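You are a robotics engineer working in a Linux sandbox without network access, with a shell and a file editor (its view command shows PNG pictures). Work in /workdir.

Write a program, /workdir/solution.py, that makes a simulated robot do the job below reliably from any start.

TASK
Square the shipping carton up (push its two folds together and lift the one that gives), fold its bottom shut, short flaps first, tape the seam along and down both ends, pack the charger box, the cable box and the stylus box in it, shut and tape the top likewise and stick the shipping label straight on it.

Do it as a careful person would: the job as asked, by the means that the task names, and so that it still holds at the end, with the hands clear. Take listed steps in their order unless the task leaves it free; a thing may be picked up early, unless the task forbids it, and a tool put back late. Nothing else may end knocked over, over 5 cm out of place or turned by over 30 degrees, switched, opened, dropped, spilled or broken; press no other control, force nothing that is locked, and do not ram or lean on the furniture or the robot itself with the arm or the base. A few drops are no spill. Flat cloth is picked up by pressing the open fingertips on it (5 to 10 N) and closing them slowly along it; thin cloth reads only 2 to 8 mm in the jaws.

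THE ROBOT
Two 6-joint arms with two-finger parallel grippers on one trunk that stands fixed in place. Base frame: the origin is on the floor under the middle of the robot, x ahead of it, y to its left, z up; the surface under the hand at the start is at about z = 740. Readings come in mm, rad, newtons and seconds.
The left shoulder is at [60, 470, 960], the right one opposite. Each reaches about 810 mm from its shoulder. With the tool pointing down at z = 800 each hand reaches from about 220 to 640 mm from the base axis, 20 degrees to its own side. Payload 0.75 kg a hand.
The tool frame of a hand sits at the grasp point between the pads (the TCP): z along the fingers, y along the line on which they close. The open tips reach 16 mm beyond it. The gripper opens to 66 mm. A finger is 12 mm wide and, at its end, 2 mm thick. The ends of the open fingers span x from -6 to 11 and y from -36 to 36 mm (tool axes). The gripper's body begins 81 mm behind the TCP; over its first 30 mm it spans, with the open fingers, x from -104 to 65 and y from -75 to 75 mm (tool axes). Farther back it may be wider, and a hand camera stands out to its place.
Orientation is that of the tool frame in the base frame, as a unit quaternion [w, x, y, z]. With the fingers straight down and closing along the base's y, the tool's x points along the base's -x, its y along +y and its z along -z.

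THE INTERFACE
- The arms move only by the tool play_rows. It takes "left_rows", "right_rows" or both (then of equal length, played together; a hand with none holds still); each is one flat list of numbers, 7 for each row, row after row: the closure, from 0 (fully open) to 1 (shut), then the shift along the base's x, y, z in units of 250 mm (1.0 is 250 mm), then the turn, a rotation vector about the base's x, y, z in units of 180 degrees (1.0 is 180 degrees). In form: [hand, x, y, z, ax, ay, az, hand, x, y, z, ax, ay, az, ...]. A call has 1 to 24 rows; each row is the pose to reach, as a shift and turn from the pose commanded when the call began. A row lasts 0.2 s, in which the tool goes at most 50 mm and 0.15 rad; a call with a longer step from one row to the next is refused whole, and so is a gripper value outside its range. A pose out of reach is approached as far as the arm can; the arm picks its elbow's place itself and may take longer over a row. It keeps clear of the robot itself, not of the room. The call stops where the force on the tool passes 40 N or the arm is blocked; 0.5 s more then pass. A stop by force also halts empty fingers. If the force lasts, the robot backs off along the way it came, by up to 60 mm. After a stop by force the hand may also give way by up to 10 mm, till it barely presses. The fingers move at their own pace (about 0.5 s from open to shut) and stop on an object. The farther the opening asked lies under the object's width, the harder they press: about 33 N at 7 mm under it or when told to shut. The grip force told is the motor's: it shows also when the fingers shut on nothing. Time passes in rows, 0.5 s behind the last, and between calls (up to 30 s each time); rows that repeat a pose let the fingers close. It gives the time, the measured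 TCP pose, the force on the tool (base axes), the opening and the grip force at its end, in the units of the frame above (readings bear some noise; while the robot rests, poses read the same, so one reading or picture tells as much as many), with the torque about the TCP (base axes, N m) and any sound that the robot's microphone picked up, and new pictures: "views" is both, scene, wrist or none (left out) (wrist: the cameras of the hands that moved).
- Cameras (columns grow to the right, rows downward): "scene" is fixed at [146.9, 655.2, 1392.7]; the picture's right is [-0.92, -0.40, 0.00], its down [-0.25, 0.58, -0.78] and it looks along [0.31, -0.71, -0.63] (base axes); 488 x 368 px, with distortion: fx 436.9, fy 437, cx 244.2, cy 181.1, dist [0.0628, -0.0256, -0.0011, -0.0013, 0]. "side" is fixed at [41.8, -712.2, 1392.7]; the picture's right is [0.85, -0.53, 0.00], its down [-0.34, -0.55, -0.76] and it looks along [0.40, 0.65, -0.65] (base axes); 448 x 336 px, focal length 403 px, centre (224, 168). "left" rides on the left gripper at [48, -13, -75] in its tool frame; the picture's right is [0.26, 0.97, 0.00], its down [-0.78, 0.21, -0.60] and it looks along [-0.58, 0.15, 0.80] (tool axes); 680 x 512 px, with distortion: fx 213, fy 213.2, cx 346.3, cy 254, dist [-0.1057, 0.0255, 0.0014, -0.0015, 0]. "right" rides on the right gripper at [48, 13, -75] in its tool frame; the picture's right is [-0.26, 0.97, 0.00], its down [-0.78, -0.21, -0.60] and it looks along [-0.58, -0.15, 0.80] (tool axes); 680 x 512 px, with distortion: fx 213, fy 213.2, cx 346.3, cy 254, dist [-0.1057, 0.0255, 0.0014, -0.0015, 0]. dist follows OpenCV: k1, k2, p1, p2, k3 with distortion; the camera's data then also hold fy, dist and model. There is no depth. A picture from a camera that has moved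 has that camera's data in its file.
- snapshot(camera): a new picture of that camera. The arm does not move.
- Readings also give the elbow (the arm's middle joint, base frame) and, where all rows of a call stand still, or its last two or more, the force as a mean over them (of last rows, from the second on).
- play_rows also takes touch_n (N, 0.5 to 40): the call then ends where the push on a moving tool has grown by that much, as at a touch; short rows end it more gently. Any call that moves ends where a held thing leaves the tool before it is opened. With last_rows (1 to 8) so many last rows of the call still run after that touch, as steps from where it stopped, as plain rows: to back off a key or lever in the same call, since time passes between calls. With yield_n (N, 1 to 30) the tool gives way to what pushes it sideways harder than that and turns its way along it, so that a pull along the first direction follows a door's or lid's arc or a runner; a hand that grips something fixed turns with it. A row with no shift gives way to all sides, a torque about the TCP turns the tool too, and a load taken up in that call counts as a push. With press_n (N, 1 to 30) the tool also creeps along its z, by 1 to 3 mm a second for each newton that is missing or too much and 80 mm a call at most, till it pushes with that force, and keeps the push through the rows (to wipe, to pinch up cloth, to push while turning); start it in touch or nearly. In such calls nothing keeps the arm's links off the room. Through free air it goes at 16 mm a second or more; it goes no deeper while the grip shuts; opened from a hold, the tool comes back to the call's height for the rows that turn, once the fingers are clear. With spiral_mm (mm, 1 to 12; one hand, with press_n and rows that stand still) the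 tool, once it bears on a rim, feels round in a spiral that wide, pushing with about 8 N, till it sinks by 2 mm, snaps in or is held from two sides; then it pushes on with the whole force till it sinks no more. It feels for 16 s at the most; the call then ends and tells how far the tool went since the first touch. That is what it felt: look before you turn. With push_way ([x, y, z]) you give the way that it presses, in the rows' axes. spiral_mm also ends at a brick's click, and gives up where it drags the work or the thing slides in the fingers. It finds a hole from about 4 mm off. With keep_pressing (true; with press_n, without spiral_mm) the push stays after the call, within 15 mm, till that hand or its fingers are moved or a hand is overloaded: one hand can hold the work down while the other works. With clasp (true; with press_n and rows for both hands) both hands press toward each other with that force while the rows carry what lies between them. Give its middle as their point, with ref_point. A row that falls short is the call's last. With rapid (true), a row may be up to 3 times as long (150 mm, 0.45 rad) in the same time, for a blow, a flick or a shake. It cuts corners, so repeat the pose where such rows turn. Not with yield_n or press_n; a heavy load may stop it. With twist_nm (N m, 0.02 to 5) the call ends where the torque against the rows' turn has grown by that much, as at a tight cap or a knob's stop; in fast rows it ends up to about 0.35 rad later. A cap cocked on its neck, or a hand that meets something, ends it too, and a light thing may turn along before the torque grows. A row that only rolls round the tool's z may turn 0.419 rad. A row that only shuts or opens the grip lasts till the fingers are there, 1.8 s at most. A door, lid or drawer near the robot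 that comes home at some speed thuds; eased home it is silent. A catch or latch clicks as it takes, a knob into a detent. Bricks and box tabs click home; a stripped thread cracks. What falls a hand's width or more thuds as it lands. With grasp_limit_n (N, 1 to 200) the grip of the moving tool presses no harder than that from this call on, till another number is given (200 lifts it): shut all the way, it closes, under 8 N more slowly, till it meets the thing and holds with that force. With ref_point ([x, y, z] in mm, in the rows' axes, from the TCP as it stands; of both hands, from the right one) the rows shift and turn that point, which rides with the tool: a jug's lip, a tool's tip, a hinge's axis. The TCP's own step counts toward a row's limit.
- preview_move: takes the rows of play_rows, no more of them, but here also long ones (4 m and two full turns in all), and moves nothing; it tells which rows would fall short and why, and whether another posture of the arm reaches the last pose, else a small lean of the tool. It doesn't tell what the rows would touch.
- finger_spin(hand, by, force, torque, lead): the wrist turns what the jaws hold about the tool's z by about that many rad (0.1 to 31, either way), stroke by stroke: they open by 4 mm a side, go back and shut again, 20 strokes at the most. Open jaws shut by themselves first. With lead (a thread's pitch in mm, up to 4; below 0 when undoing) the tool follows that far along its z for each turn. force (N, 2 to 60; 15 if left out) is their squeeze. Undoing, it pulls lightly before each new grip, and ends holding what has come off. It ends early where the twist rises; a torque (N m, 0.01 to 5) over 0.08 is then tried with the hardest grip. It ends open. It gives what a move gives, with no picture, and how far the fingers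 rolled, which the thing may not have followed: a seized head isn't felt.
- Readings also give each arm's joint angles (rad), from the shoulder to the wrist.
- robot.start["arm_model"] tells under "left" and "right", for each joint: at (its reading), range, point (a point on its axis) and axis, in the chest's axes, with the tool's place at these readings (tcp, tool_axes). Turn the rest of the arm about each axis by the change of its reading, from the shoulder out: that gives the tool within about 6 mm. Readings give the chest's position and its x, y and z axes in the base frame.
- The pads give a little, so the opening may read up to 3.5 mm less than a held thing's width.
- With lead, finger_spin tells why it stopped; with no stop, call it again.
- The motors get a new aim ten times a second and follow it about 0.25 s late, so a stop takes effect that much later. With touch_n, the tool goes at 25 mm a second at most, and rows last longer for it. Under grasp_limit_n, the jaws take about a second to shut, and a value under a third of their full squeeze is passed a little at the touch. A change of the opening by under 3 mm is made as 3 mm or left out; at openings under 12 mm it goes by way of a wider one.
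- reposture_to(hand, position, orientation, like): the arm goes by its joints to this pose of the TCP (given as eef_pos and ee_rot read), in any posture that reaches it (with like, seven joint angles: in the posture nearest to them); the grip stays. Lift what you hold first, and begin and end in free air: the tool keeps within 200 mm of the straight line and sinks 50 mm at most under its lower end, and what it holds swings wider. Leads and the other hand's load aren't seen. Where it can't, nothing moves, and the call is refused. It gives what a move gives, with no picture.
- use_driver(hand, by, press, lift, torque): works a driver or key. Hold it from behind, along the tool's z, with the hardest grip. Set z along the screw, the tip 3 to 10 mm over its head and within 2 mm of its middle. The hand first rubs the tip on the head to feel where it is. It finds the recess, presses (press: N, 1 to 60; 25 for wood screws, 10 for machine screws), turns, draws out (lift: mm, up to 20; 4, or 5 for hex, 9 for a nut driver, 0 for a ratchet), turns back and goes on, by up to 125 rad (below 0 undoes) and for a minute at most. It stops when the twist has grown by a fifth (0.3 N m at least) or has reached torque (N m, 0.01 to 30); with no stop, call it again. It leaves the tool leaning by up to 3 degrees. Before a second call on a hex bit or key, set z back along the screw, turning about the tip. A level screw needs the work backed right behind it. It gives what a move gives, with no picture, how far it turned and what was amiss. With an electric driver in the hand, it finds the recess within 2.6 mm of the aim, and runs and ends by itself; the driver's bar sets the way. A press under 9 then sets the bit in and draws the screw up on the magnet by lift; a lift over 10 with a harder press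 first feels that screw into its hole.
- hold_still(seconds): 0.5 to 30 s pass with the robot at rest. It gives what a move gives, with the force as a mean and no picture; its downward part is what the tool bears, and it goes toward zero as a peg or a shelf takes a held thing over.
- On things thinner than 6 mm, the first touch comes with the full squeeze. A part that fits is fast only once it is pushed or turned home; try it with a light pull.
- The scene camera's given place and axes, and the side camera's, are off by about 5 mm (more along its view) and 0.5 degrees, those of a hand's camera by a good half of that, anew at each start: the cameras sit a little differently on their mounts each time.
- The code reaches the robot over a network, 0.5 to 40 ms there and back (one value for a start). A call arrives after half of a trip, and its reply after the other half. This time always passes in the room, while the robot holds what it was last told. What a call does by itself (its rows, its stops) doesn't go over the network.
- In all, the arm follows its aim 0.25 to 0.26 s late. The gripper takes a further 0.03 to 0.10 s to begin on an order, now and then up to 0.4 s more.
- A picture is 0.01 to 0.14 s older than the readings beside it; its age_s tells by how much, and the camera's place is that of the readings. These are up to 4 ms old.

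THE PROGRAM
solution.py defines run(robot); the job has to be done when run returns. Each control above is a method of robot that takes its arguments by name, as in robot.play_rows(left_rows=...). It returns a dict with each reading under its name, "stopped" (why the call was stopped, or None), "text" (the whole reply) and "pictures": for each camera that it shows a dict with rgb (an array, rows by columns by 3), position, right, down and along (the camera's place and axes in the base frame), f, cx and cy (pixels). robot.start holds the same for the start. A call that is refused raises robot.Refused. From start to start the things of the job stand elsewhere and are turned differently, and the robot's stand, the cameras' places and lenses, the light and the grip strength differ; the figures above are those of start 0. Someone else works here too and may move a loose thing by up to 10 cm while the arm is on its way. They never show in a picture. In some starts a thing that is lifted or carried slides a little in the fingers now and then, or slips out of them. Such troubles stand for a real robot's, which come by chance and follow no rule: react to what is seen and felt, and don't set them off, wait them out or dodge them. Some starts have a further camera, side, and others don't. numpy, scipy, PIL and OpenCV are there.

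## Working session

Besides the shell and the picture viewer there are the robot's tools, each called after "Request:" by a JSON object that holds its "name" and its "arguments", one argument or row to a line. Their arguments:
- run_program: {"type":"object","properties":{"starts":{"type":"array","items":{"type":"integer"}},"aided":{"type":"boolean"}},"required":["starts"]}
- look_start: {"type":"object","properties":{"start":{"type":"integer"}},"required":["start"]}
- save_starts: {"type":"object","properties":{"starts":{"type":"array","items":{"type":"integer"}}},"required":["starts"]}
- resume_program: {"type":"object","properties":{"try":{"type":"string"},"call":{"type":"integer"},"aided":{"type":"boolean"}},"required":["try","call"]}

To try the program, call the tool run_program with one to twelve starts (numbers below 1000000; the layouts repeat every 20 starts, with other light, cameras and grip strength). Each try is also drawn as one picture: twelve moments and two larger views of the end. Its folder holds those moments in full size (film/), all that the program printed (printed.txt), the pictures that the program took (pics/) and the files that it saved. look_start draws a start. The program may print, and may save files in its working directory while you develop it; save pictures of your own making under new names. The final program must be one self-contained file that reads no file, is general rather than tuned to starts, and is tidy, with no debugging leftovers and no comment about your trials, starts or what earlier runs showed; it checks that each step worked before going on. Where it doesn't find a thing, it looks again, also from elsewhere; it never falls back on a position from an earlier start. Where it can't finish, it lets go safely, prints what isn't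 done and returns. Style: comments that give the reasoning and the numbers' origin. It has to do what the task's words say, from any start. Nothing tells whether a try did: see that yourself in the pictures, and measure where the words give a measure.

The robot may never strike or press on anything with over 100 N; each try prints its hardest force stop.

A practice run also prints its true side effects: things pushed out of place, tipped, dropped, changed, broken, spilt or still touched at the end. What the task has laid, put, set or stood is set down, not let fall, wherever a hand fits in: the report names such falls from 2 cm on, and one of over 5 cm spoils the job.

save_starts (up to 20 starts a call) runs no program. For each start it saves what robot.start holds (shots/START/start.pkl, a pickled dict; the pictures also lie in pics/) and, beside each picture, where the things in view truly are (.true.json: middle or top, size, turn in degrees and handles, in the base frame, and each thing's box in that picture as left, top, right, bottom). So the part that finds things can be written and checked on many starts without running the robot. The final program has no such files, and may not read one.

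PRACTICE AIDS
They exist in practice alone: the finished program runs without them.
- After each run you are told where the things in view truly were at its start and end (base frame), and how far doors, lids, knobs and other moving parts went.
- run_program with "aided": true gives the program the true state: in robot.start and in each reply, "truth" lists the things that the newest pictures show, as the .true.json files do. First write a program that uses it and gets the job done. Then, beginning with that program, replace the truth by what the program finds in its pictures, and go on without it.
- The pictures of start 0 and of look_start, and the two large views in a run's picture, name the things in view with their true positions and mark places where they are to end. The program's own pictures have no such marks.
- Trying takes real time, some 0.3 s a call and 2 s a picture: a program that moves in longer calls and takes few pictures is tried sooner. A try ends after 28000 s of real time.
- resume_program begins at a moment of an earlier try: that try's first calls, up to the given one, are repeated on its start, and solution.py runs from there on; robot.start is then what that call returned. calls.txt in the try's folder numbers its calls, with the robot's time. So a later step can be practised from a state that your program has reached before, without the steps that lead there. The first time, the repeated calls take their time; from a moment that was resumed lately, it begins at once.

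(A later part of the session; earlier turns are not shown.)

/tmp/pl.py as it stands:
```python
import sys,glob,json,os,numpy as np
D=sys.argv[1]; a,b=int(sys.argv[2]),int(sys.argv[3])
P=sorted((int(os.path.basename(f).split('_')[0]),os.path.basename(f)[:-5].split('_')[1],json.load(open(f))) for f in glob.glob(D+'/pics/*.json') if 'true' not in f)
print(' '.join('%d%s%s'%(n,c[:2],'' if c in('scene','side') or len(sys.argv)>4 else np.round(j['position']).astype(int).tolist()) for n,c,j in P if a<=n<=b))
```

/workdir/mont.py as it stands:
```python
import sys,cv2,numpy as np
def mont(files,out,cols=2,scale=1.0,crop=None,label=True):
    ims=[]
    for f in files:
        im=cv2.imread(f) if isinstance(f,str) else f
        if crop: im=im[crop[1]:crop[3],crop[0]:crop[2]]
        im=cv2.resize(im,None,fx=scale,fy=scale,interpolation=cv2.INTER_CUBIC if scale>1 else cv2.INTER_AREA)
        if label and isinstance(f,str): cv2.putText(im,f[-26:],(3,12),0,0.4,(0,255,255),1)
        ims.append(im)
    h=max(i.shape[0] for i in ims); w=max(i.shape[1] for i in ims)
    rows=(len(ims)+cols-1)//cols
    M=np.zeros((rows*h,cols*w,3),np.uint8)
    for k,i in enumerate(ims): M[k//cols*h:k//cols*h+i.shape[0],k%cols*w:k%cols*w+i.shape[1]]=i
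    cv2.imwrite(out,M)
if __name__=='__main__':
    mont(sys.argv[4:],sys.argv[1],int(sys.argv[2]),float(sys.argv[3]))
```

Request:
{"name": "resume_program", "arguments": {
  "try": "119_start407",
  "call": 1
}}

```text
start 407: the program ran to its end; ended at 2 s after 0 calls; force stops 0; side effects: none; picture: runs/123_start407/film.png
truly, at the start (base frame, mm): shipping carton middle [408.0, -272.0, 742.0], turned -75.0 degrees; charger box middle [394.0, -89.0, 758.0], turned -90.0 degrees; shipping carton inside top [365.0, -283.0, 818.0], turned -75.0 degrees; cable box middle [328.0, 116.0, 752.0], turned 4.0 degrees; stylus box middle [291.0, 17.0, 751.0], turned -175.0 degrees; shipping label middle [488.0, -11.0, 815.0], turned -98.0 degrees; label feeder middle [514.0, -15.0, 777.0], turned -98.0 degrees; shipping carton back bottom flap middle [361.0, -439.0, 751.0], turned to 0.0 degrees (shut 90.0, open 0.0); shipping carton back wall middle [446.0, -416.0, 751.0], turned to 178.0 degrees (shut 90.0, open 0.0); shipping carton front bottom flap middle [322.0, -295.0, 742.0], turned to 0.0 degrees (shut 90.0, open 0.0); shipping carton left bottom flap middle [316.0, -260.0, 748.0], turned to 0.0 degrees (shut 90.0, open 0.0); shipping carton left wall middle [399.0, -238.0, 748.0], turned to 2.0 degrees (shut 90.0, open 0.0); shipping carton back top flap middle [532.0, -393.0, 751.0], turned to 0.0 degrees (shut 90.0, open 0.0); shipping carton left top flap middle [481.0, -216.0, 748.0], turned to 0.0 degrees (shut 90.0, open 0.0); shipping carton front top flap middle [493.0, -249.0, 742.0], turned to 0.0 degrees (shut 90.0, open 0.0); red tape gun middle [422.0, -658.0, 769.0], turned -8.0 degrees
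truly, at the end (base frame, mm): shipping carton middle [408.0, -272.0, 742.0], turned -75.0 degrees; charger box middle [394.0, -89.0, 758.0], turned -90.0 degrees; shipping carton inside top [365.0, -283.0, 818.0], turned -75.0 degrees; cable box middle [328.0, 116.0, 752.0], turned 4.0 degrees; stylus box middle [291.0, 17.0, 751.0], turned -175.0 degrees; shipping label middle [488.0, -11.0, 815.0], turned -98.0 degrees; label feeder middle [514.0, -15.0, 777.0], turned -98.0 degrees; shipping carton left wall middle [399.0, -238.0, 748.0], turned to 2.0 degrees (shut 90.0, open 0.0); shipping carton left top flap middle [481.0, -216.0, 748.0], turned to 0.0 degrees (shut 90.0, open 0.0); shipping carton left bottom flap middle [316.0, -260.0, 748.0], turned to 0.0 degrees (shut 90.0, open 0.0); shipping carton front bottom flap middle [322.0, -295.0, 742.0], turned to 0.0 degrees (shut 90.0, open 0.0); shipping carton front top flap middle [493.0, -249.0, 742.0], turned to 0.0 degrees (shut 90.0, open 0.0); shipping carton back bottom flap middle [361.0, -439.0, 751.0], turned to 0.0 degrees (shut 90.0, open 0.0); shipping carton back wall middle [446.0, -416.0, 751.0], turned to 178.0 degrees (shut 90.0, open 0.0); shipping carton back top flap middle [532.0, -393.0, 751.0], turned to 0.0 degrees (shut 90.0, open 0.0)
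truly, parts that move: shipping carton back bottom flap turns from 90 (shut) to 0 (open) degrees: 0 at the start, 0 to 0 on the way, 0 at the end; shipping carton back wall turns from 90 (shut) to 0 (open) degrees: 178 at the start, 178 to 178 on the way, 178 at the end; shipping carton front bottom flap turns from 90 (shut) to 0 (open) degrees: 0 at the start, 0 to 0 on the way, 0 at the end; shipping carton left bottom flap turns from 90 (shut) to 0 (open) degrees: 0 at the start, 0 to 0 on the way, 0 at the end; shipping carton left wall turns from 90 (shut) to 0 (open) degrees: 2 at the start, 2 to 2 on the way, 2 at the end; shipping carton back top flap turns from 90 (shut) to 0 (open) degrees: 0 at the start, 0 to 0 on the way, 0 at the end; shipping carton left top flap turns from 90 (shut) to 0 (open) degrees: 0 at the start, 0 to 0 on the way, 0 at the end; shipping carton front top flap turns from 90 (shut) to 0 (open) degrees: 0 at the start, 0 to 0 on the way, 0 at the end
```

```bash
cd /workdir && cp exp/solution_121.py solution.py
```

```text
(no output)
```

```bash
cd /workdir && python3 /tmp/pl.py runs/122_start510 690 960 s; echo; python3 /tmp/pl.py runs/122_start501 860 1100 s; echo; python3 /tmp/pl.py runs/122_start500 380 520 s; echo; python3 /tmp/pl.py runs/122_start519 300 640 s; cat src/85_label.py | sed -n 1,200p | grep -v '^\s*#' | sed -n '/def lay_label/,$p'
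```

```text
691le 704le 705ri 706sc 707si 711ri 716ri 728ri 730le 731ri 732sc 733si 737le 740le 754le 755ri 756sc 757si 761ri 766ri 771ri 773ri 775ri 778ri 782le 784le 786le 789sc 790si 792le 793ri 794sc 795si 799le 804le 815le 816ri 817sc 818si 822ri 827ri 840ri 842le 843ri 844sc 845si 849le 852le 866le 867ri 868sc 869si 873ri 875ri 885ri 888le 889ri 890sc 891si 902le 903ri 904sc 905si 921le 922ri 923sc 924si 935le 936ri 937sc 938si 949le 950ri 951sc 952si

875le 876ri 877sc 878si 888le 889ri 890sc 891si 897ri 901ri 911ri 913le 914ri 915sc 916si 925ri 927ri 929ri 932ri 937ri 939ri 955ri 958le 959ri 960sc 961si 964le 965ri 966sc 967si 975le 976ri 977sc 978si 979le 980ri 981sc 982si 990le 991ri 992sc 993si 994le 995ri 996sc 997si 1005le 1006ri 1007sc 1008si 1009le 1010ri 1011sc 1012si 1020le 1021ri 1022sc 1023si 1024le 1025ri 1026sc 1027si 1035le 1036ri 1037sc 1038si 1039le 1040ri 1041sc 1042si 1050le 1051ri 1052sc 1053si 1054le 1055ri 1056sc 1057si

385le 386ri 387sc 388si 407le 408ri 409sc 410si 418ri 421ri 430ri 433le 434ri 435sc 436si 442ri 444ri 447ri 452ri 454ri 456ri 470ri 472ri 474ri 478le 480le 482le 486sc 487si 490le 491ri 492sc 493si 496le 497ri 498sc 499si 502ri 504ri 506ri 510le 512le 514le 517sc 518si 520ri

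306le 307ri 308sc 309si 332le 333ri 334sc 335si 338le 339ri 340sc 341si 345ri 348ri 360ri 363le 364ri 365sc 366si 375ri 377ri 379ri 381ri 384ri 399ri 401ri 403ri 408le 410le 412le 415sc 416si 419le 420ri 421sc 422si 425le 426ri 427sc 428si 431le 432ri 433sc 434si 437le 438ri 439sc 440si 444ri 446ri 448ri 453le 455le 457le 460sc 461si 466ri 468ri 477ri 479le 480ri 481sc 482si 491ri 493ri 495ri 498ri 503ri 505ri 526ri 528ri 530ri 534le 537le 539le 542sc 543si 546le 547ri 548sc 549si 552le 553ri 554sc 555si 574le 575ri 576sc 577si 593le 594ri 595sc 596si 600ri 602ri 604ri 608le 610le 612le 615sc 616si 623ri 625ri 627ri 631le 633le 635le 638sc 639si
def lay_label(job):
    """Lay it along the near flap, the drooping end first. Its glue holds on to the lower finger,
    so the right hand pins it while that is drawn out."""
    rig, way = job.rig, fetch_label(job)
    _, laying = label_runs(job, *way, sight_held_label(job))
    watch_label(job, 'held')
    rig.move({"left": laying[1]}, 40); watch_label(job, 'low')
    rig.settle("left"); watch_label(job, 'settled')
    rig.move({"left": laying[2:6]}, 40); watch_label(job, 'laid')
    press_on(job, [(LABEL_PLACE, -35)]); watch_label(job, 'pinned')
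    rig.grip({"left": 8})
    rig.move({"left": laying[6:]}, 30); watch_label(job, 'off')
    park(rig, "left")
    lift_off(job, "right")


def stick_label(job):
    if (label := sight_stuck_label(job)) is None:
        lay_label(job)
        if (label := sight_stuck_label(job)) is None:
            raise Failed("the label is not on the carton")
    press_on(job, sorted(at(label, [(x, 0, 0) for x in (-45, -15, 15, 45)])[:, :2].tolist(), key=lambda p: p[1])); watch_label(job, 'pressed')
    lift_off(job, "right")
    label = sight_stuck_label(job)
    print('   label', None if label is None else (label[:2, 3], wrap(yaw_of(label), 90)))
    if label is None or abs(wrap(yaw_of(label), 90)) > 6:
        raise Failed("the label is not straight")
```

```bash
cd /workdir && sed -n '/^def find_gun/,/^def spot_label/p' src/50_see.py | head -90; grep -n "^def " src/50_see.py
```

```text
11:def plan_view(views, colour, height, region):
24:def oblong(length, width, x0=0, y0=0):
29:def match(views, colour, height, region, shape, size, yaws, ground=None):
45:def surest(fits):
50:def fit_edges(views, images, outline, start, spread, reaches, signed=True, noise=0.7):
80:def fit_lying(views, tone, frame, edges, reaches=(8, 5, 3)):
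95:def loop(corners):
99:def silhouette(size, eye):
109:def around(frame, reach):
113:def shade(job, views, *ignore):
118:def find_table(job, views):
130:def spot_leaflet(job, views):
140:def label_edges():
144:def find_label(views, height, region):
149:def fit_label_end(view, label):
161:def spot_label(job, views, region):
176:def spot_gun(job, views, region):
214:def spot_box(job, views, region, box, sizes):
```

```bash
cd /workdir && sed -n '1,48p;105,128p;168,240p' src/50_see.py; sed -n '1,/^def lay_label/p' src/85_label.py; P=runs/122_start510/pics; python3 mont.py v/a.png 4 0.47 $P/728_right.png $P/766_right.png $P/771_right.png $P/773_right.png $P/840_right.png $P/873_right.png $P/875_right.png $P/885_right.png $P/888_left.png $P/889_right.png $P/902_left.png $P/903_right.png
```

```text
# ---------------------------------------------------------- finding the things

CELL = 3.0                                  # mm to a pixel of the plan views
# Mixtures of the tones that show the things' edges.
WHITER, BLUER, REDDER, CARD = (0.7, 0.5, 0), (0, 1, 0), (0, 0, -1.5), (1, 0.5, 1.67)
WHOLE_TABLE = (100, 960, -900, 620)


def plan_view(views, colour, height, region):
    """How much each place at this height has the colour, from -1 to 1, by all views; 0 where none sees it."""
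    x, y = np.meshgrid(np.arange(*region[:2], CELL), np.arange(*region[2:], CELL))
    points = np.dstack([x, y, np.full(x.shape, TABLE + height)])
    total, weights = 0, 1e-5
    for view in views:
        pixels, sight = view.project(points), view.camera[:3, 3] - points
        # Near and steep views count most.
        weight = view.sees(pixels, points) * np.maximum(sight[..., 2], 0) / (sight ** 2).sum(2)
        total, weights = total + weight * (2 * view.like(colour, pixels) - 1), weights + weight
    return np.float32(total / weights)


def oblong(length, width, x0=0, y0=0):
    """A shape tells how far each point lies outside it."""
    return lambda x, y: np.maximum(np.abs(x - x0) - length / 2, np.abs(y - y0) - width / 2)


def match(views, colour, height, region, shape, size, yaws, ground=None):
    """The poses at which a shape of this colour, with a rim of another colour or of the ground's, fits best."""
    plan = plan_view(views, colour, height, region)
    rest = plan_view(views, ground, height, region) if ground else -plan
    x, y = np.meshgrid(*[CELL * np.arange(-(size // CELL), size // CELL + 1)] * 2)
    scores = []
    for yaw in np.radians(yaws):
        out = shape(np.cos(yaw) * x + np.sin(yaw) * y, np.cos(yaw) * y - np.sin(yaw) * x)
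        scores.append(sum(cv2.filter2D(image, -1, np.float32(part / part.sum() / 2), borderType=cv2.BORDER_CONSTANT)
                          for image, part in ((plan, out < 0), (rest, (out > 0) & (out < 15)))))
    best, which = np.max(scores, 0), np.argmax(scores, 0)
    peaks = np.argwhere((best == ndimage.maximum_filter(best, 25)) & (best > max(best.max() - 0.25, 0.1)))
    return [flat_pose(region[0] + CELL * i, region[2] + CELL * j, yaws[which[j, i]], TABLE + height)
            for j, i in sorted(peaks, key=lambda p: -best[tuple(p)])[:3]]


def surest(fits):
    """Of (thing, share) pairs the one with the greatest share."""
    return max(fits, key=lambda fit: fit[1], default=(None, 0))

            edges |= set(zip(face, face[1:] + face[:1]))
    return [np.multiply(edge, size) / 2 for edge in sorted(edges) if edge[::-1] not in edges]


def around(frame, reach):
    return frame[0, 3] - reach, frame[0, 3] + reach, frame[1, 3] - reach, frame[1, 3] + reach


def shade(job, views, *ignore):
    for view in views:
        view.shade(job.rig.blocks(("table", "unknown") + ignore))


def find_table(job, views):
    """The table's front and left edges: up to them the wood outweighs all else."""
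    x0, _, y0, _ = WHOLE_TABLE
    wood = plan_view(views, "brown", 0, WHOLE_TABLE) - 0.1

    def cells(start, a, b):
        return slice(int((a - start) / CELL), int((b - start) / CELL))

    job.front = 450 - CELL * np.argmax(np.cumsum(wood[cells(y0, -600, 200), cells(x0, x0, 450)].mean(0)[::-1]))
    job.left_edge = CELL * np.argmax(np.cumsum(wood[cells(y0, 0, 620), cells(x0, job.front, job.front + 450)].mean(1)))

    dark = plan_view(views, "black", 75, around(label, 120))
    ends = [at(label, [(s * 70, y, 0) for y in range(-45, 46, 10)])[:, :2] - label[:2, 3] for s in (1, -1)]
    ahead, back = (dark[tuple(((end + 120) / CELL).astype(int).T[::-1])].mean() for end in ends)
    reversed_ = back > ahead if job.label is None else label[:3, 0] @ job.label[:3, 0] < 0
    job.put_label(label @ turn(EZ, 180 * reversed_))
    return True


def spot_gun(job, views, region):
    """The gun, by its red handle and hub. The orange roll tells which way it points and which side is up: after a fall
    it may lie on its back, where the plate covers the hub and half of the roll, or stand on either edge."""
    middle = vec(-90.5, -17.5, 0)

    def circle(radius, angles, z):
        return [(38 + radius * np.cos(a), 10 + radius * np.sin(a), z) for a in np.radians(angles)]

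    # For each way to rest: the gun's pose over the table, points where orange shows from above, and how likely it is.
    rests = [(shift(0, 0, 29), circle(46, range(0, 360, 15), 26), 1),
             (shift(0, 0, 21) @ turn(EX, 180), circle(46, range(30, 151, 10), -26), 1),
             (shift(0, 0, 49) @ turn(EY, -21) @ turn(EX, -90), circle(52, range(-130, -29, 10), 5), 0.8),
             (shift(0, 0, 46) @ turn(EY, -7) @ turn(EX, 90), circle(52, range(30, 151, 10), 5), 0.8)]

    def fit(bar, rest, ring, weight):
        def edges(eye):
            eye = at(inv(rest), eye)
            hub = loop(circle(37, range(0, 360, 20), 26)) * bool(eye[2] > 60)
            return at(rest, hub + [edge + middle for edge in silhouette((125, 21, 28), eye - middle)])

        foot = bar @ pose(-at(rest, middle) * (1, 1, 0) - 43 * EZ)
        foot, share = surest(fit_lying(views, REDDER, foot @ shift(along, 0, 0), edges) for along in (0, -12, 12))
        ring = at(foot @ rest, ring)
        orange = [view.like("orange", pixels)[view.sees(pixels, ring)] for view in views for pixels in [view.project(ring)]]
        return foot @ rest, weight * share * min(np.concatenate(orange).sum() / (sum(map(len, orange)) + 2) / 0.5, 1)

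    shade(job, views, "gun")
    bars = match(views, "red", 43, region, oblong(125, 23), 80, range(0, 180, 4))
    gun, share = surest(fit(bar @ turn(EZ, yaw), *rest) for bar in bars for yaw in (0, 180) for rest in rests)
    print('   gun share %.2f' % share)
    if share > 0.35:
        job.put_gun(gun)
    return share > 0.35


BOX_COLOURS = {"stylus box": "black", "cable box": "blue", "charger box": "white"}


def spot_box(job, views, region, box, sizes):
    """The box on the table in this region, lying in one of the ways that the sizes tell; the first is likeliest."""
    def fits(size):
        for frame in match(views, BOX_COLOURS[box.name], size[2], region, oblong(*size[:2]), size[0] / 2 + 24,
                           range(0, 180, 4), "brown"):
            frame, share = fit_lying(views, BLUER, moved(frame, -size[2] / 2 * EZ), lambda eye: silhouette(size, eye))
            yield (frame, size), share * (1 if size == sizes[0] else 0.85)

    shade(job, views, box.name)
    found, share = surest(fit for size in sizes for fit in fits(size))
    print('   %s share %.2f' % (box.name, share))
    if share < 0.25:
        return False
    frame, box.size = found
    job.put(box, frame if box.frame is None or frame[:3, 0] @ box.frame[:3, 0] > 0 else frame @ turn(EZ, 180))
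    return True


# ------------------------------------------------------------------ the label
# Its frame: origin in its middle, x along its length from the end that overhangs the feeder.

LABEL = (114.0, 76.0)
PINCH = 15 - LABEL[0] / 2
LABEL_PLACE = -34           # on the near flap, as the leaflet shows it, and 5 mm inside the carton's edge
# The pinch's way down: mm along the seam and over the top, and degrees steeper. Hanging, the label's far end
# is 75 mm ahead of the fingers and 60 mm below; lying, it is 99 mm ahead.
LAYING = ((20, 100, 0), (20, 75, 0), (22, 55, 0), (30, 40, 0), (38, 25, 2), (42, 14, 6))


def over_carton(job, y, z):
    return job.carton.frame @ shift(LABEL_PLACE, y, TOP + z) @ turn(EZ, -90)


def label_runs(job, heading, dip, roll_, slide=np.eye(4)):
    """The left hand's ways: in at the overhanging end and off the feeder; and down on the near flap and out."""
    hand = tipped((0, 0, 0), heading, dip, roll_, (2, 0, 14))
    back = unit(hand[:3, 2] * (1, 1, 0))
    taking = [job.label @ pose(p) @ hand for p in (PINCH * EX - 35 * back, PINCH * EX, (PINCH - 25, 0, 35), (PINCH - 25, 0, 130))]
    # Pads that come from aside twist the label, which would land on one corner and askew; so they are levelled across it.
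    pitched = turn(EY, 20 - dip) @ hand
    level = turn(EX, np.degrees(np.arctan(pitched[1, 1] / pitched[2, 1]))) @ pitched
    laying = [over_carton(job, y, z) @ inv(slide) @ turn(EY, steeper) @ level for y, z, steeper in LAYING]
    return taking, laying + [moved(laying[-1], job.carton.frame[:3, :3] @ d) for d in ((0, 58, 0), (0, 78, 56))]


def label_way(job):
    """The pinch (heading, dip, roll) that suits both ends, and the joint angles at which each of them begins.
    The flatter the fingers, the less they bend the label; near the robot's platform they have to be steep."""
    left, best = job.rig.arms["left"], (-np.inf, None)
    for way in itertools.product((0, -15, 15, -30), (20, 30, 42, 54), (90, -90)):
        runs = label_runs(job, *way)
        merits, (take, lay), rooms = zip(*(job.rig.rate("left", run, ("label", "carton", "flaps"), enough=6) for run in runs))
        if min(rooms) > -3:
            # At the feeder the hand's body is close to the carton; and the wrist had better not straighten on the way.
            to_carton = min(clearance(left.balls(q), job.carton.blocks()) for q in left.trace(runs[0], take))
            cost = 0.5 * (abs(way[0]) + way[1]) + np.abs(take - lay).sum() + 6 * (take[4] * lay[4] < 0)
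            best = max(best, (sum(merits) + 0.6 * min(to_carton, 25) - cost, (way, take, lay)), key=lambda b: b[0])
    if best[1] is None:
        raise Failed("the left hand does not get at the label")
    return best[1]


def fetch_label(job):
    """Pinch the overhanging end, draw the label off and bring it over the carton; gives the pinch."""
    rig, left = job.rig, job.rig.arms["left"]
    park(rig, "right")
    rig.grip({"left": 20}, grasp_limit_n=FIRM)
    for least in (0.7, 0.6, 0.45, 0.3):
        sight_label(job)
        way, take, lay = label_way(job); print('   label way', way)
        rig.travel("left", take)
        rig.settle("left")
        if sight_label_end(job, least):
            break
    else:
        raise Failed("the label does not lie still")
    taking, _ = label_runs(job, *way)
    for step in taking[:2]:
        rig.move({"left": step}, 40)
        rig.settle("left")
    rig.grip({"left": 0})
    rig.move({"left": taking[2:]}, 60)
    del rig.things["label"]
    left.load = np.c_[at(inv(taking[1]) @ job.label, [(PINCH + 45, 0, -30)]), 55]
    follow_carton(job)
    rig.travel("left", left.trace(label_runs(job, *way)[1][:1], lay)[0])
    rig.settle("left")
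    left.load = NO_LOAD
    return way


def press_on(job, points):
    """The right hand's open fingertips press on these points of the carton's top, and stay on the last one.
    An overlap of 5 mm makes about 15 N."""
    rig = job.rig
    runs = [[job.carton.frame @ tipped((x, y, TOP + z), 90, dip, roll_) for x, y in points for z in (30, -5, 30)][:-1]
            for dip in (60, 70) for roll_ in (0, 180)]
    rig.grip({"right": 44})
    rig.move({"right": runs[rig.approach("right", runs, ("carton", "flaps"))][1:]}, 60)


def lay_label(job):
```

View /workdir/v/a.png

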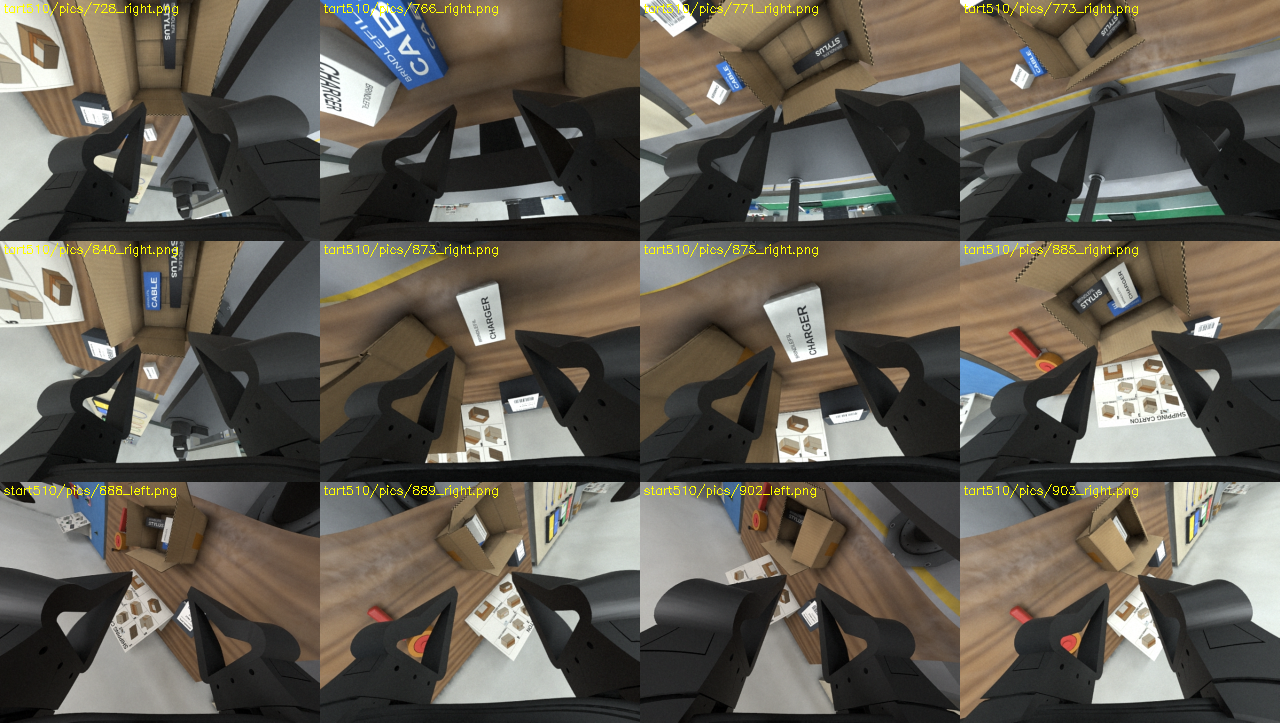

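```bash
cd /workdir && P=runs/122_start510/pics; Q=runs/122_start504/pics; python3 /tmp/pl.py runs/122_start510 660 735; python3 /tmp/pl.py runs/122_start504 570 660 s; grep -h -A5 "carry right stylus" runs/09[1-4]*/out.txt runs/1[01]*/out.txt | grep -E "carry|sight_box|share" | awk '/carry/{printf "\n%s %s %s|", $5,$6,$7} /share/{printf " s%s",$NF} /sight_box/{printf " (%s %s)",$4,$5}'; python3 mont.py v/a.png 3 0.6 $P/687_left.png $P/691_left.png $P/705_right.png $P/711_right.png $P/716_right.png $P/728_right.png
```

```text
673le[244, 50, 1119] 674ri[320, -494, 1129] 675sc 676si 679le[254, 367, 1182] 680ri[331, -484, 1127] 681sc 682si 686le[308, 250, 908] 691le[308, 253, 867] 704le[257, 366, 1185] 705ri[330, -483, 1128] 706sc 707si 711ri[397, -19, 903] 716ri[401, -17, 856] 728ri[372, -221, 1099] 730le[255, 368, 1186] 731ri[330, -480, 1130] 732sc 733si
571le 575le 589le 590ri 591sc 592si 596ri 599ri 611ri 613le 614ri 615sc 616si 620le 623le 638le 639ri 640sc 641si 645ri 647ri 657ri 659le 660ri

(10, -1) 0| s0.83 (-6 -5) s0.82 (-7 -5)
(-10, 1) 0| s0.83 (2 -2) s0.47 (3 -1)
(-10, 1) 0| s0.65 (-3 -1) s0.83 (2 -2)
(-20, 1) 0| s0.82 (3 -3) s0.82 (3 -3)
(10, -1) 0| s0.73 (-1 0) s0.81 (-1 -0)
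(10, -1) 0| s0.82 (-3 6) s0.82 (-4 6)
(-10, 1) 0| s0.67 (-3 1) s0.56 (-7 2)
(10, -1) 0| s0.82 (-6 -3) s0.82 (-6 -4)
(-20, 1) 0| s0.17 (-2 -3) s0.57
(-20, 1) 0| s0.82 (-1 -3) s0.74 (-1 -3)
(-10, 1) 0| s0.83 (-0 -3) s0.86 (-2 -3)
(-10, 1) 0| s0.83 (5 6) s0.82 (5 5)
(10, -1) 0| s0.65 (3 -3) s0.82 (0 -2)
(10, -1) 0| s0.63 (-3 2) s0.83 (-7 2)
(10, -1) 0| s0.82 (-7 3) s0.62 (-0 3)
(10, -1) 0| s0.68 (0 -9) s0.52 (5 -8)
(10, -1) 0| s0.76 (0 -8) s0.89 (-0 -9)
(-10, 1) 0| s0.78 (-7 6) s0.80 (-5 5)
(10, -1) 0| s0.81 (-9 3) s0.43
(10, -1) 0| s0.78 (-10 3) s0.43
(10, -1) 0| s0.81 (-12 3) s0.45
(10, -1) 0| s0.82 (-10 3) s0.49
(10, -1) 0| s0.78 (-11 4) s0.44
(10, -1) 0| s0.74 (-13 2) s0.47
(10, -1) 0| s0.82 (-7 2) s0.79 (-7 2)
(10, -1) 0| s0.81 (-11 3) s0.46
(10, -1) 0| s0.81 (-12 3) s0.44
(10, -1) 0| s0.54 (-19 3) s0.46
(10, -1) 0| s0.79 (-11 4) s0.46
(10, -1) 0| s0.49 (-20 3) s0.49
(10, -1) 0| s0.81 (-12 3) s0.44
(10, -1) 0| s0.78 (-12 4) s0.47
(10, -1) 0| s0.78 (-11 3) s0.44
(10, -1) 0| s0.78 (-12 3) s0.46
(10, -1) 0| s0.75 (-10 3) s0.43
(10, -1) 0| s0.81 (-10 4) s0.51
(10, -1) 0| s0.81 (-11 3) s0.46
(10, -1) 0| s0.57 (-20 3) s0.46
(10, -1) 0| s0.51 (-22 3) s0.43
(10, -1) 0| s0.81 (-13 3) s0.49
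(10, -1) 0| s0.78 (-12 4) s0.48
(10, -1) 0| s0.51 (-20 3) s0.48
(10, -1) 0| s0.79 (-10 3) s0.77 (-7 2)
(10, -1) 0| s0.83 (1 0) s0.82 (-0 1)
(10, -1) 0| s0.83 (4 1) s0.77 (-1 1)
(-10, 1) 0| s0.82 (-2 -2) s0.83 (-3 -2)
(10, -1) 0| s0.65 (-2 6) s0.83 (-5 5)
(10, -1) 0| s0.83 (-5 -6) s0.76 (-3 -9)
(10, -1) 0| s0.83 (-5 -7) s0.82 (-6 -7)
(0, 1) 0| s0.71 (2 -3)
(20, -1) 0| s0.78 (-4 3) s0.75 (-5 4)
(-20, 1) 25| s0.86 (3 -3) s0.84 (5 -2)
(-30, 1) 25| s0.77 (7 -3) s0.75 (7 -3)
(-20, 1) 0|
(20, -1) 0| s0.88 (8 5) s0.83 (11 5)
(10, -1) 0| s0.82 (3 -1) s0.83 (4 -1)
(0, 1) 0| s0.86 (2 -3) s0.85 (2 -3)
(-10, 1) 0| s0.82 (6 6) s0.82 (6 6)
(-10, 1) 0| s0.81 (7 -6) s0.62 (-1 -6)
(10, -1) 0| s0.82 (-1 -2) s0.83 (-0 -3)
(10, -1) 0| s0.64 (-2 0) s0.78 (-4 1)
(10, -1) 0| s0.81 (9 -10) s0.86 (2 -11)
(-20, 1) -25| s0.51 (1 3) s0.78 (0 2)
(0, -1) 0| s0.65 (1 1) s0.79 (-4 2)
(10, -1) 0| s0.82 (5 -10) s0.74 (6 -10)
(-10, 1) 0| s0.82 (6 7) s0.54 (-2 9)
(-10, 1) 0| s0.83 (4 7) s0.83 (1 7)
(-20, 1) 25| s0.83 (-2 -2) s0.83 (-2 -2)
(10, -1) 0| s0.82 (-2 2) s0.82 (-1 1)
(10, -1) 0| s0.82 (-0 3) s0.79 (-1 2)
(10, -1) 0| s0.86 (-5 2) s0.82 (-5 2)
(10, -1) 0| s0.83 (7 -8) s0.86 (1 -8)
(-20, 1) 25| s0.80 (-1 -2) s0.86 (5 -3)
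(10, -1) -25| s0.60 (9 -2) s0.52 (9 -1)
(-30, 1) 25| s0.83 (10 -3) s0.66 (11 -4)
(10, -1) -25| s0.50 (9 -1) s0.59 (9 -1) s0.52
(10, -1) -25| s0.47 (9 -2) s0.74 (9 -0)
(10, -1) -25| s0.47 (9 -2) s0.76 (8 -0)
(-10, 1) 0| s0.82 (6 -2) s0.82 (10 -2)
(-10, 1) 0| s0.83 (2 0) s0.82 (4 0)
(10, -1) 0| s0.65 (-0 8) s0.84 (-0 7)
(10, -1) -25| s0.77 (8 -1) s0.81 (8 -1)
(10, -1) -25| s0.70 (9 -1) s0.83 (9 -0)
(0, 1) 0|
(-10, 1) 0| s0.64 (5 -2) s0.82 (9 -2)
(10, -1) -25| s0.69 (6 1) s0.21 (-73 -22)[ WARN:0@0.007] global loadsave.cpp:275 findDecoder imread_('runs/122_start510/pics/687_left.png'): can't open/read file: check file path/integrity
Traceback (most recent call last):
  File "/workdir/mont.py", line 16, in <module>
    mont(sys.argv[4:],sys.argv[1],int(sys.argv[2]),float(sys.argv[3]))
    ~~~~^^^^^^^^^^^^^^^^^^^^^^^^^^^^^^^^^^^^^^^^^^^^^^^^^^^^^^^^^^^^^^
  File "/workdir/mont.py", line 7, in mont
    im=cv2.resize(im,None,fx=scale,fy=scale,interpolation=cv2.INTER_CUBIC if scale>1 else cv2.INTER_AREA)
cv2.error: OpenCV(4.12.0) /io/opencv/modules/imgproc/src/resize.cpp:4208: error: (-215:Assertion failed) !ssize.empty() in function 'resize'
```

View /workdir/v/a.png

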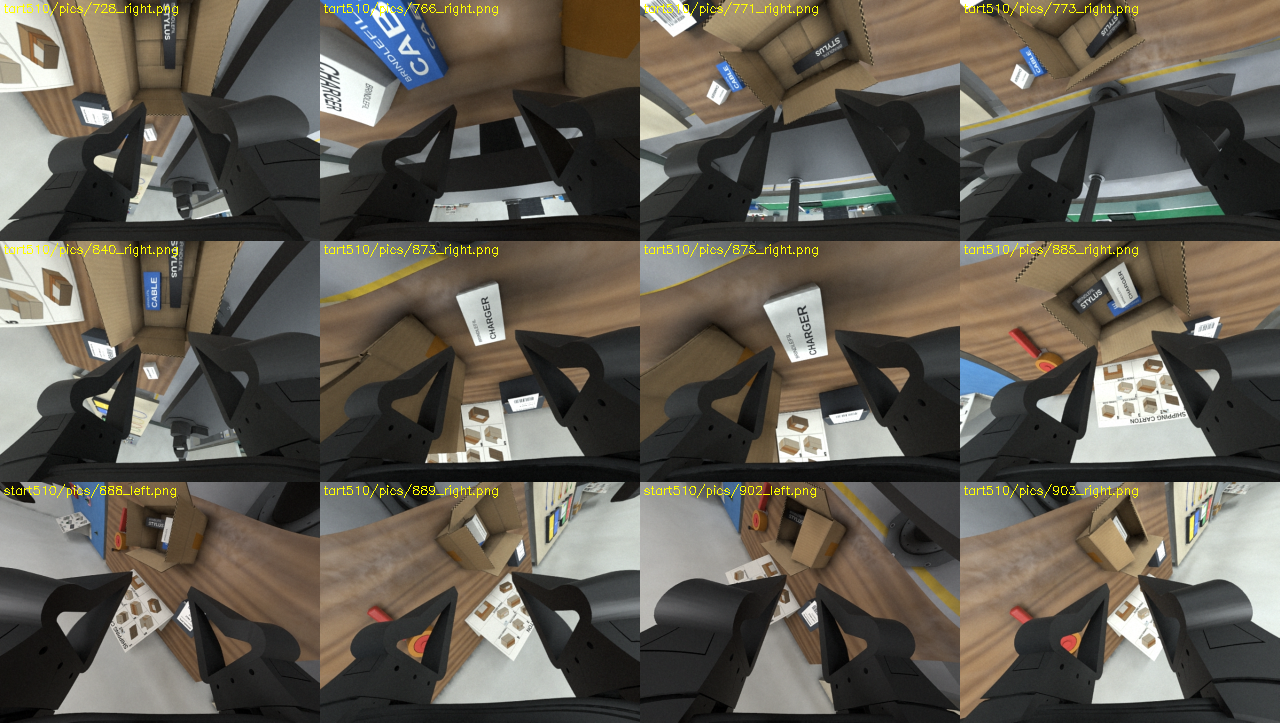

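```bash
cd /workdir && P=runs/122_start510/pics; A=runs/122_start500/pics; B=runs/122_start519/pics; python3 mont.py v/a.png 3 0.62 $P/711_right.png $P/716_right.png $P/705_right.png $A/470_right.png $A/472_right.png $A/474_right.png $B/530_right.png $B/604_right.png $B/627_right.png; sed -n 1,140p src/30_view.py | grep -n -A28 "^def gaze\|^def park" | head -70
```

```text
(no output)
```

View /workdir/v/a.png

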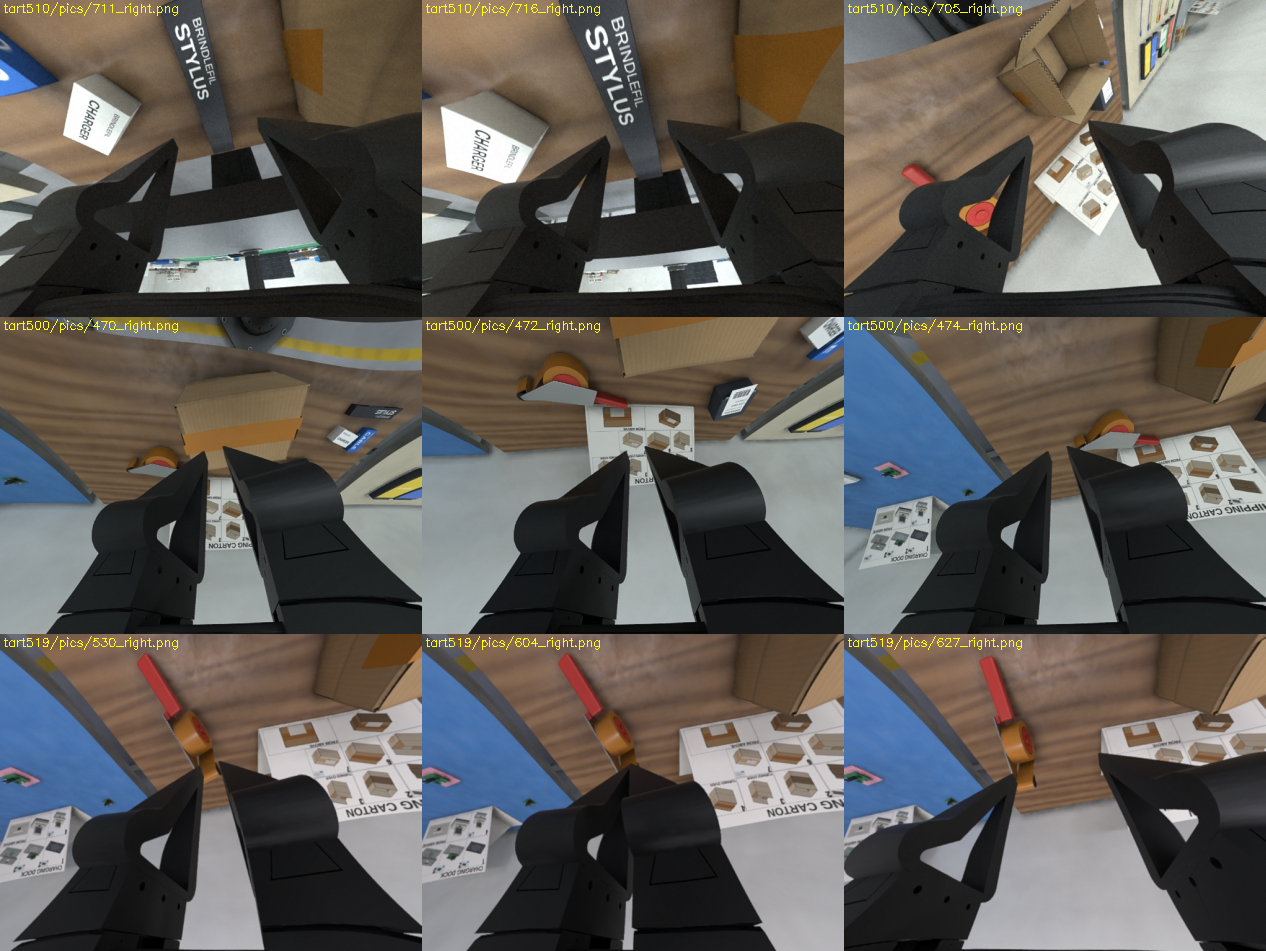

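```bash
cd /workdir && sed -n '/^class View/,/    def project/p' src/30_view.py; grep -h -A22 "^def look(" src/*.py; grep -h -A20 "^def gaze" src/*.py; grep -h -A12 "^def park" src/*.py;  sed -n '50,93p' src/50_see.py; cat runs/122_start519/pics/530_right.json | tr -d ' \n'; ./go 1
```

```text
class View:
    """A picture with its camera's lens and pose (x right, y down, z along)."""

    def __init__(self, picture):
        self.rgb = np.asarray(picture["rgb"], np.uint8)
        self.prepare()
        self.focal = vec(picture["f"], picture.get("fy", picture["f"]))
        self.centre = vec(picture["cx"], picture["cy"])
        self.dist = np.asarray(picture.get("dist", np.zeros(5)), float)
        u, _, v = np.linalg.svd(np.column_stack([picture["right"], picture["down"], picture["along"]]))
        self.camera = pose(picture["position"], u @ v)
        self.free = np.ones(self.rgb.shape[:2], np.uint8)

    def prepare(self):
        height, width = self.rgb.shape[:2]
        self.coarse = np.dstack(np.meshgrid(np.arange(1.5, width, 4), np.arange(1.5, height, 4)))
        self.depth = np.full(self.coarse.shape[:2], 1e4, np.float32)

    @property
    def log(self):
        """Differences of logarithms depend neither on the brightness nor on the colour cast."""
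        return np.log(cv2.GaussianBlur(np.float32(self.rgb), (0, 0), 0.8) + 6)

    def tones(self):
        """Lightness, blueness and greenness of each pixel, counted from those of the table's wood."""
        tones = self.log @ np.float32([[1 / 3, -1, -0.5], [1 / 3, 0, 1], [1 / 3, 1, -0.5]])
        x, y, _ = self.on_plane(self.coarse, TABLE).T
        some = self.sample(tones, self.coarse).reshape(-1, 3)
        wood = (np.abs(some[:, 1:] - WOOD[1:]) < (0.22, 0.1)).all(1) & (np.hypot(x - 450, y + 200) < 600)
        return tones - np.float32(np.median(some[wood], 0) if wood.sum() > 200 else WOOD)

    def likeness(self):
        """For each colour how much each pixel looks like it, from 0 to 255."""
        odds = {name: np.exp(-0.5 * (((self.tones - middle) / spread) ** 2 @ np.ones(3, np.float32)).clip(0, 60))
                for name, (middle, spread) in COLOURS.items()}
        total = sum(odds.values()) + 1e-4
        return {name: np.uint8(255 * odds[name] / total) for name in odds}

    def grain(self):
        """How clearly an edge runs through each pixel, and which way: cosine and sine of twice its normal's angle."""
        gx, gy = (cv2.Sobel(self.tones[..., :2], cv2.CV_32F, *d) / 8 for d in ((1, 0), (0, 1)))
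        strength = (gx * gx + gy * gy).sum(2) + 0.025 ** 2
        return cv2.GaussianBlur(np.dstack([(gx * gx - gy * gy).sum(2) / strength, 2 * (gx * gy).sum(2) / strength]), (0, 0), 1.5)

    def support(self, points, tangents):
        """How much the picture speaks for an edge at each point, or against it; 0 where it is not seen."""
        pixels, normals = self.across(points, tangents)
        (c, s), (x, y) = np.moveaxis(self.sample(self.grain, pixels), -1, 0), np.moveaxis(normals, -1, 0)
        return (c * (x * x - y * y) + s * 2 * x * y - 0.25) * self.sees(pixels, points)

    def like(self, colour, pixels):
        return self.sample(self.likeness[colour], pixels) / 255

    def project(self, points, camera=None):
def look(rig, name):
    view = View(rig.robot.snapshot(camera=name)["pictures"][name])
    view.name, view.told = name, view.camera
    if name in HANDS:
        view.joints = rig.arms[name].joints
        view.camera = placed_camera(view, rig.arms[name])
    else:
        view.camera = rig.fixed[name]
    view.hide(np.vstack([a.balls(a.joints, a.width) for a in rig.arms.values()]))
    return view


def look_round(rig):
    return [look(rig, name) for name in (*HANDS, *rig.fixed)]


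def gaze(rig, hand, target, headings, dips, distance, rolls=(90, -90)):
    """Point the hand so that the target shows between its camera's edge and its fingers."""
    runs = [[tipped(target, *way, (40, 0, distance))] for way in itertools.product(headings, dips, rolls)]
    _, q, room = rig.best(hand, runs, enough=40)
    if room > 15:
        rig.travel(hand, q)

def gaze(rig, hand, target, headings, dips, distance, rolls=(90, -90)):
    """Point the hand so that the target shows between its camera's edge and its fingers."""
    runs = [[tipped(target, *way, (40, 0, distance))] for way in itertools.product(headings, dips, rolls)]
    _, q, room = rig.best(hand, runs, enough=40)
    if room > 15:
        rig.travel(hand, q)


def viewpoints(rig, hand, target, distances, tilts, count=400):
    """Joint angles, found by chance, at which the hand points at the target from free air."""
    arm, random, found = rig.arms[hand], np.random.default_rng(1), []
    for _ in range(count):
        z = (turn(EZ, random.uniform(0, 360)) @ turn(EX, random.uniform(*tilts)))[:3, :3] @ -EZ
        tool = aim(target - z * random.uniform(*distances), z, random.normal(size=3))
        for flip in (False, True):
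            q = arm.solve(tool, flip)
            if slack(q) > 0.2 and abs(q[3]) < 1.5 and abs(q[5]) < 2.2 and abs(q[4]) > 0.25 and rig.room(hand, q) > 30:
                found.append(q)
    return found
def park(rig, hand):
    """High up on the hand's own side, out of the other's way."""
    rig.travel(hand, vec(0.35, -0.35, 1.75, 0, 1.65, 0.35))


def calibrate(rig):
    """Look at the flat carton from many postures. Gives its pose and the views."""
    views, sightings, flat = [], [], None
    rig.travel("right", aim((330, -270, 1090), (0.1, 0, -1), EY))
    park(rig, "left")
    for hand in ("right", "left"):
        arm = rig.arms[hand]
        if flat is None:
def fit_edges(views, images, outline, start, spread, reaches, signed=True, noise=0.7):
    """Fit a model's numbers to the edges in the views. outline(numbers, view) gives points and tangents, and spread
    how far off each number may be. Gives the numbers, and the share of the visible edges that they explain."""
    numbers = start = np.asarray(start, float)
    steps = np.diag(np.asarray(spread, float))
    for reach in reaches:
        slopes_, misfits, scales, count = [np.zeros((0, len(start)))], [np.zeros(0)], [np.zeros(0)], 0
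        for view, image in zip(views, images):
            points, tangents, shown = outline(numbers, view)
            if not shown.any():
                continue
            points, tangents = points[shown], tangents[shown]
            # Reach and misfit are in mm at the thing, since the cameras' own errors are.
            size = np.median(np.linalg.norm(points - view.camera[:3, 3], axis=1)) / view.focal[0]
            pixels, normals, good, seen = view.edges(image, points, tangents, max(reach / size, 2), signed=signed)
            here, weight = view.project(points), size / (noise + 0.5 * size)
            there = np.array([view.project(outline(numbers + 0.01 * step, view)[0][shown]) for step in steps])
            slopes_.append(weight * ((there - here) * normals).sum(2).T[good] / 0.01)
            misfits.append(weight * ((pixels - here) * normals).sum(1)[good])
            scales.append(np.full(good.sum(), max(0.4 * reach * weight / size, 1)))
            count += seen.sum()
        slope, misfit, prior = np.vstack(slopes_), np.concatenate(misfits), (start - numbers) / spread
        d = np.zeros(len(start))
        for _ in range(8):
            weighted = slope.T / (1 + ((misfit - slope @ d) / np.concatenate(scales)) ** 2)
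            d = np.linalg.solve(weighted @ slope + 4 * np.eye(len(d)), weighted @ misfit + 4 * prior)
        numbers = numbers + d * spread
    return numbers, (np.abs(misfit - slope @ d) < 1.5).sum() / (count + 5)


def fit_lying(views, tone, frame, edges, reaches=(8, 5, 3)):
    """Fit the place and turn of a thing on the table. edges(eye) gives its outline as seen from there, in its frame."""
    outlines = {view: edge_points(edges(at(inv(frame), view.camera[:3, 3])), 8) for view in views}

    def placed(d):
        return frame @ flat_pose(*d, 0)

    def outline(d, view):
        points, tangents = outlines[view]
        return at(placed(d), points), tangents @ placed(d)[:3, :3].T, np.ones(len(points), bool)

    d, share = fit_edges(views, [view.tones @ np.float32(tone) for view in views], outline, (0, 0, 0), (8, 8, 6), reaches)
    return placed(d), share

{"position":[348.0,-573.7,1143.9],"right":[0.3057,0.9498,0.0662],"down":[0.6194,-0.2512,0.7438],"along":[0.7231,-0.1865,-0.665],"f":213.0,"cx":346.3,"cy":254.0,"fy":213.2,"dist":[-0.1057,0.0255,0.0014,-0.0015,0],"model":"radial","age_s":0.022}
```

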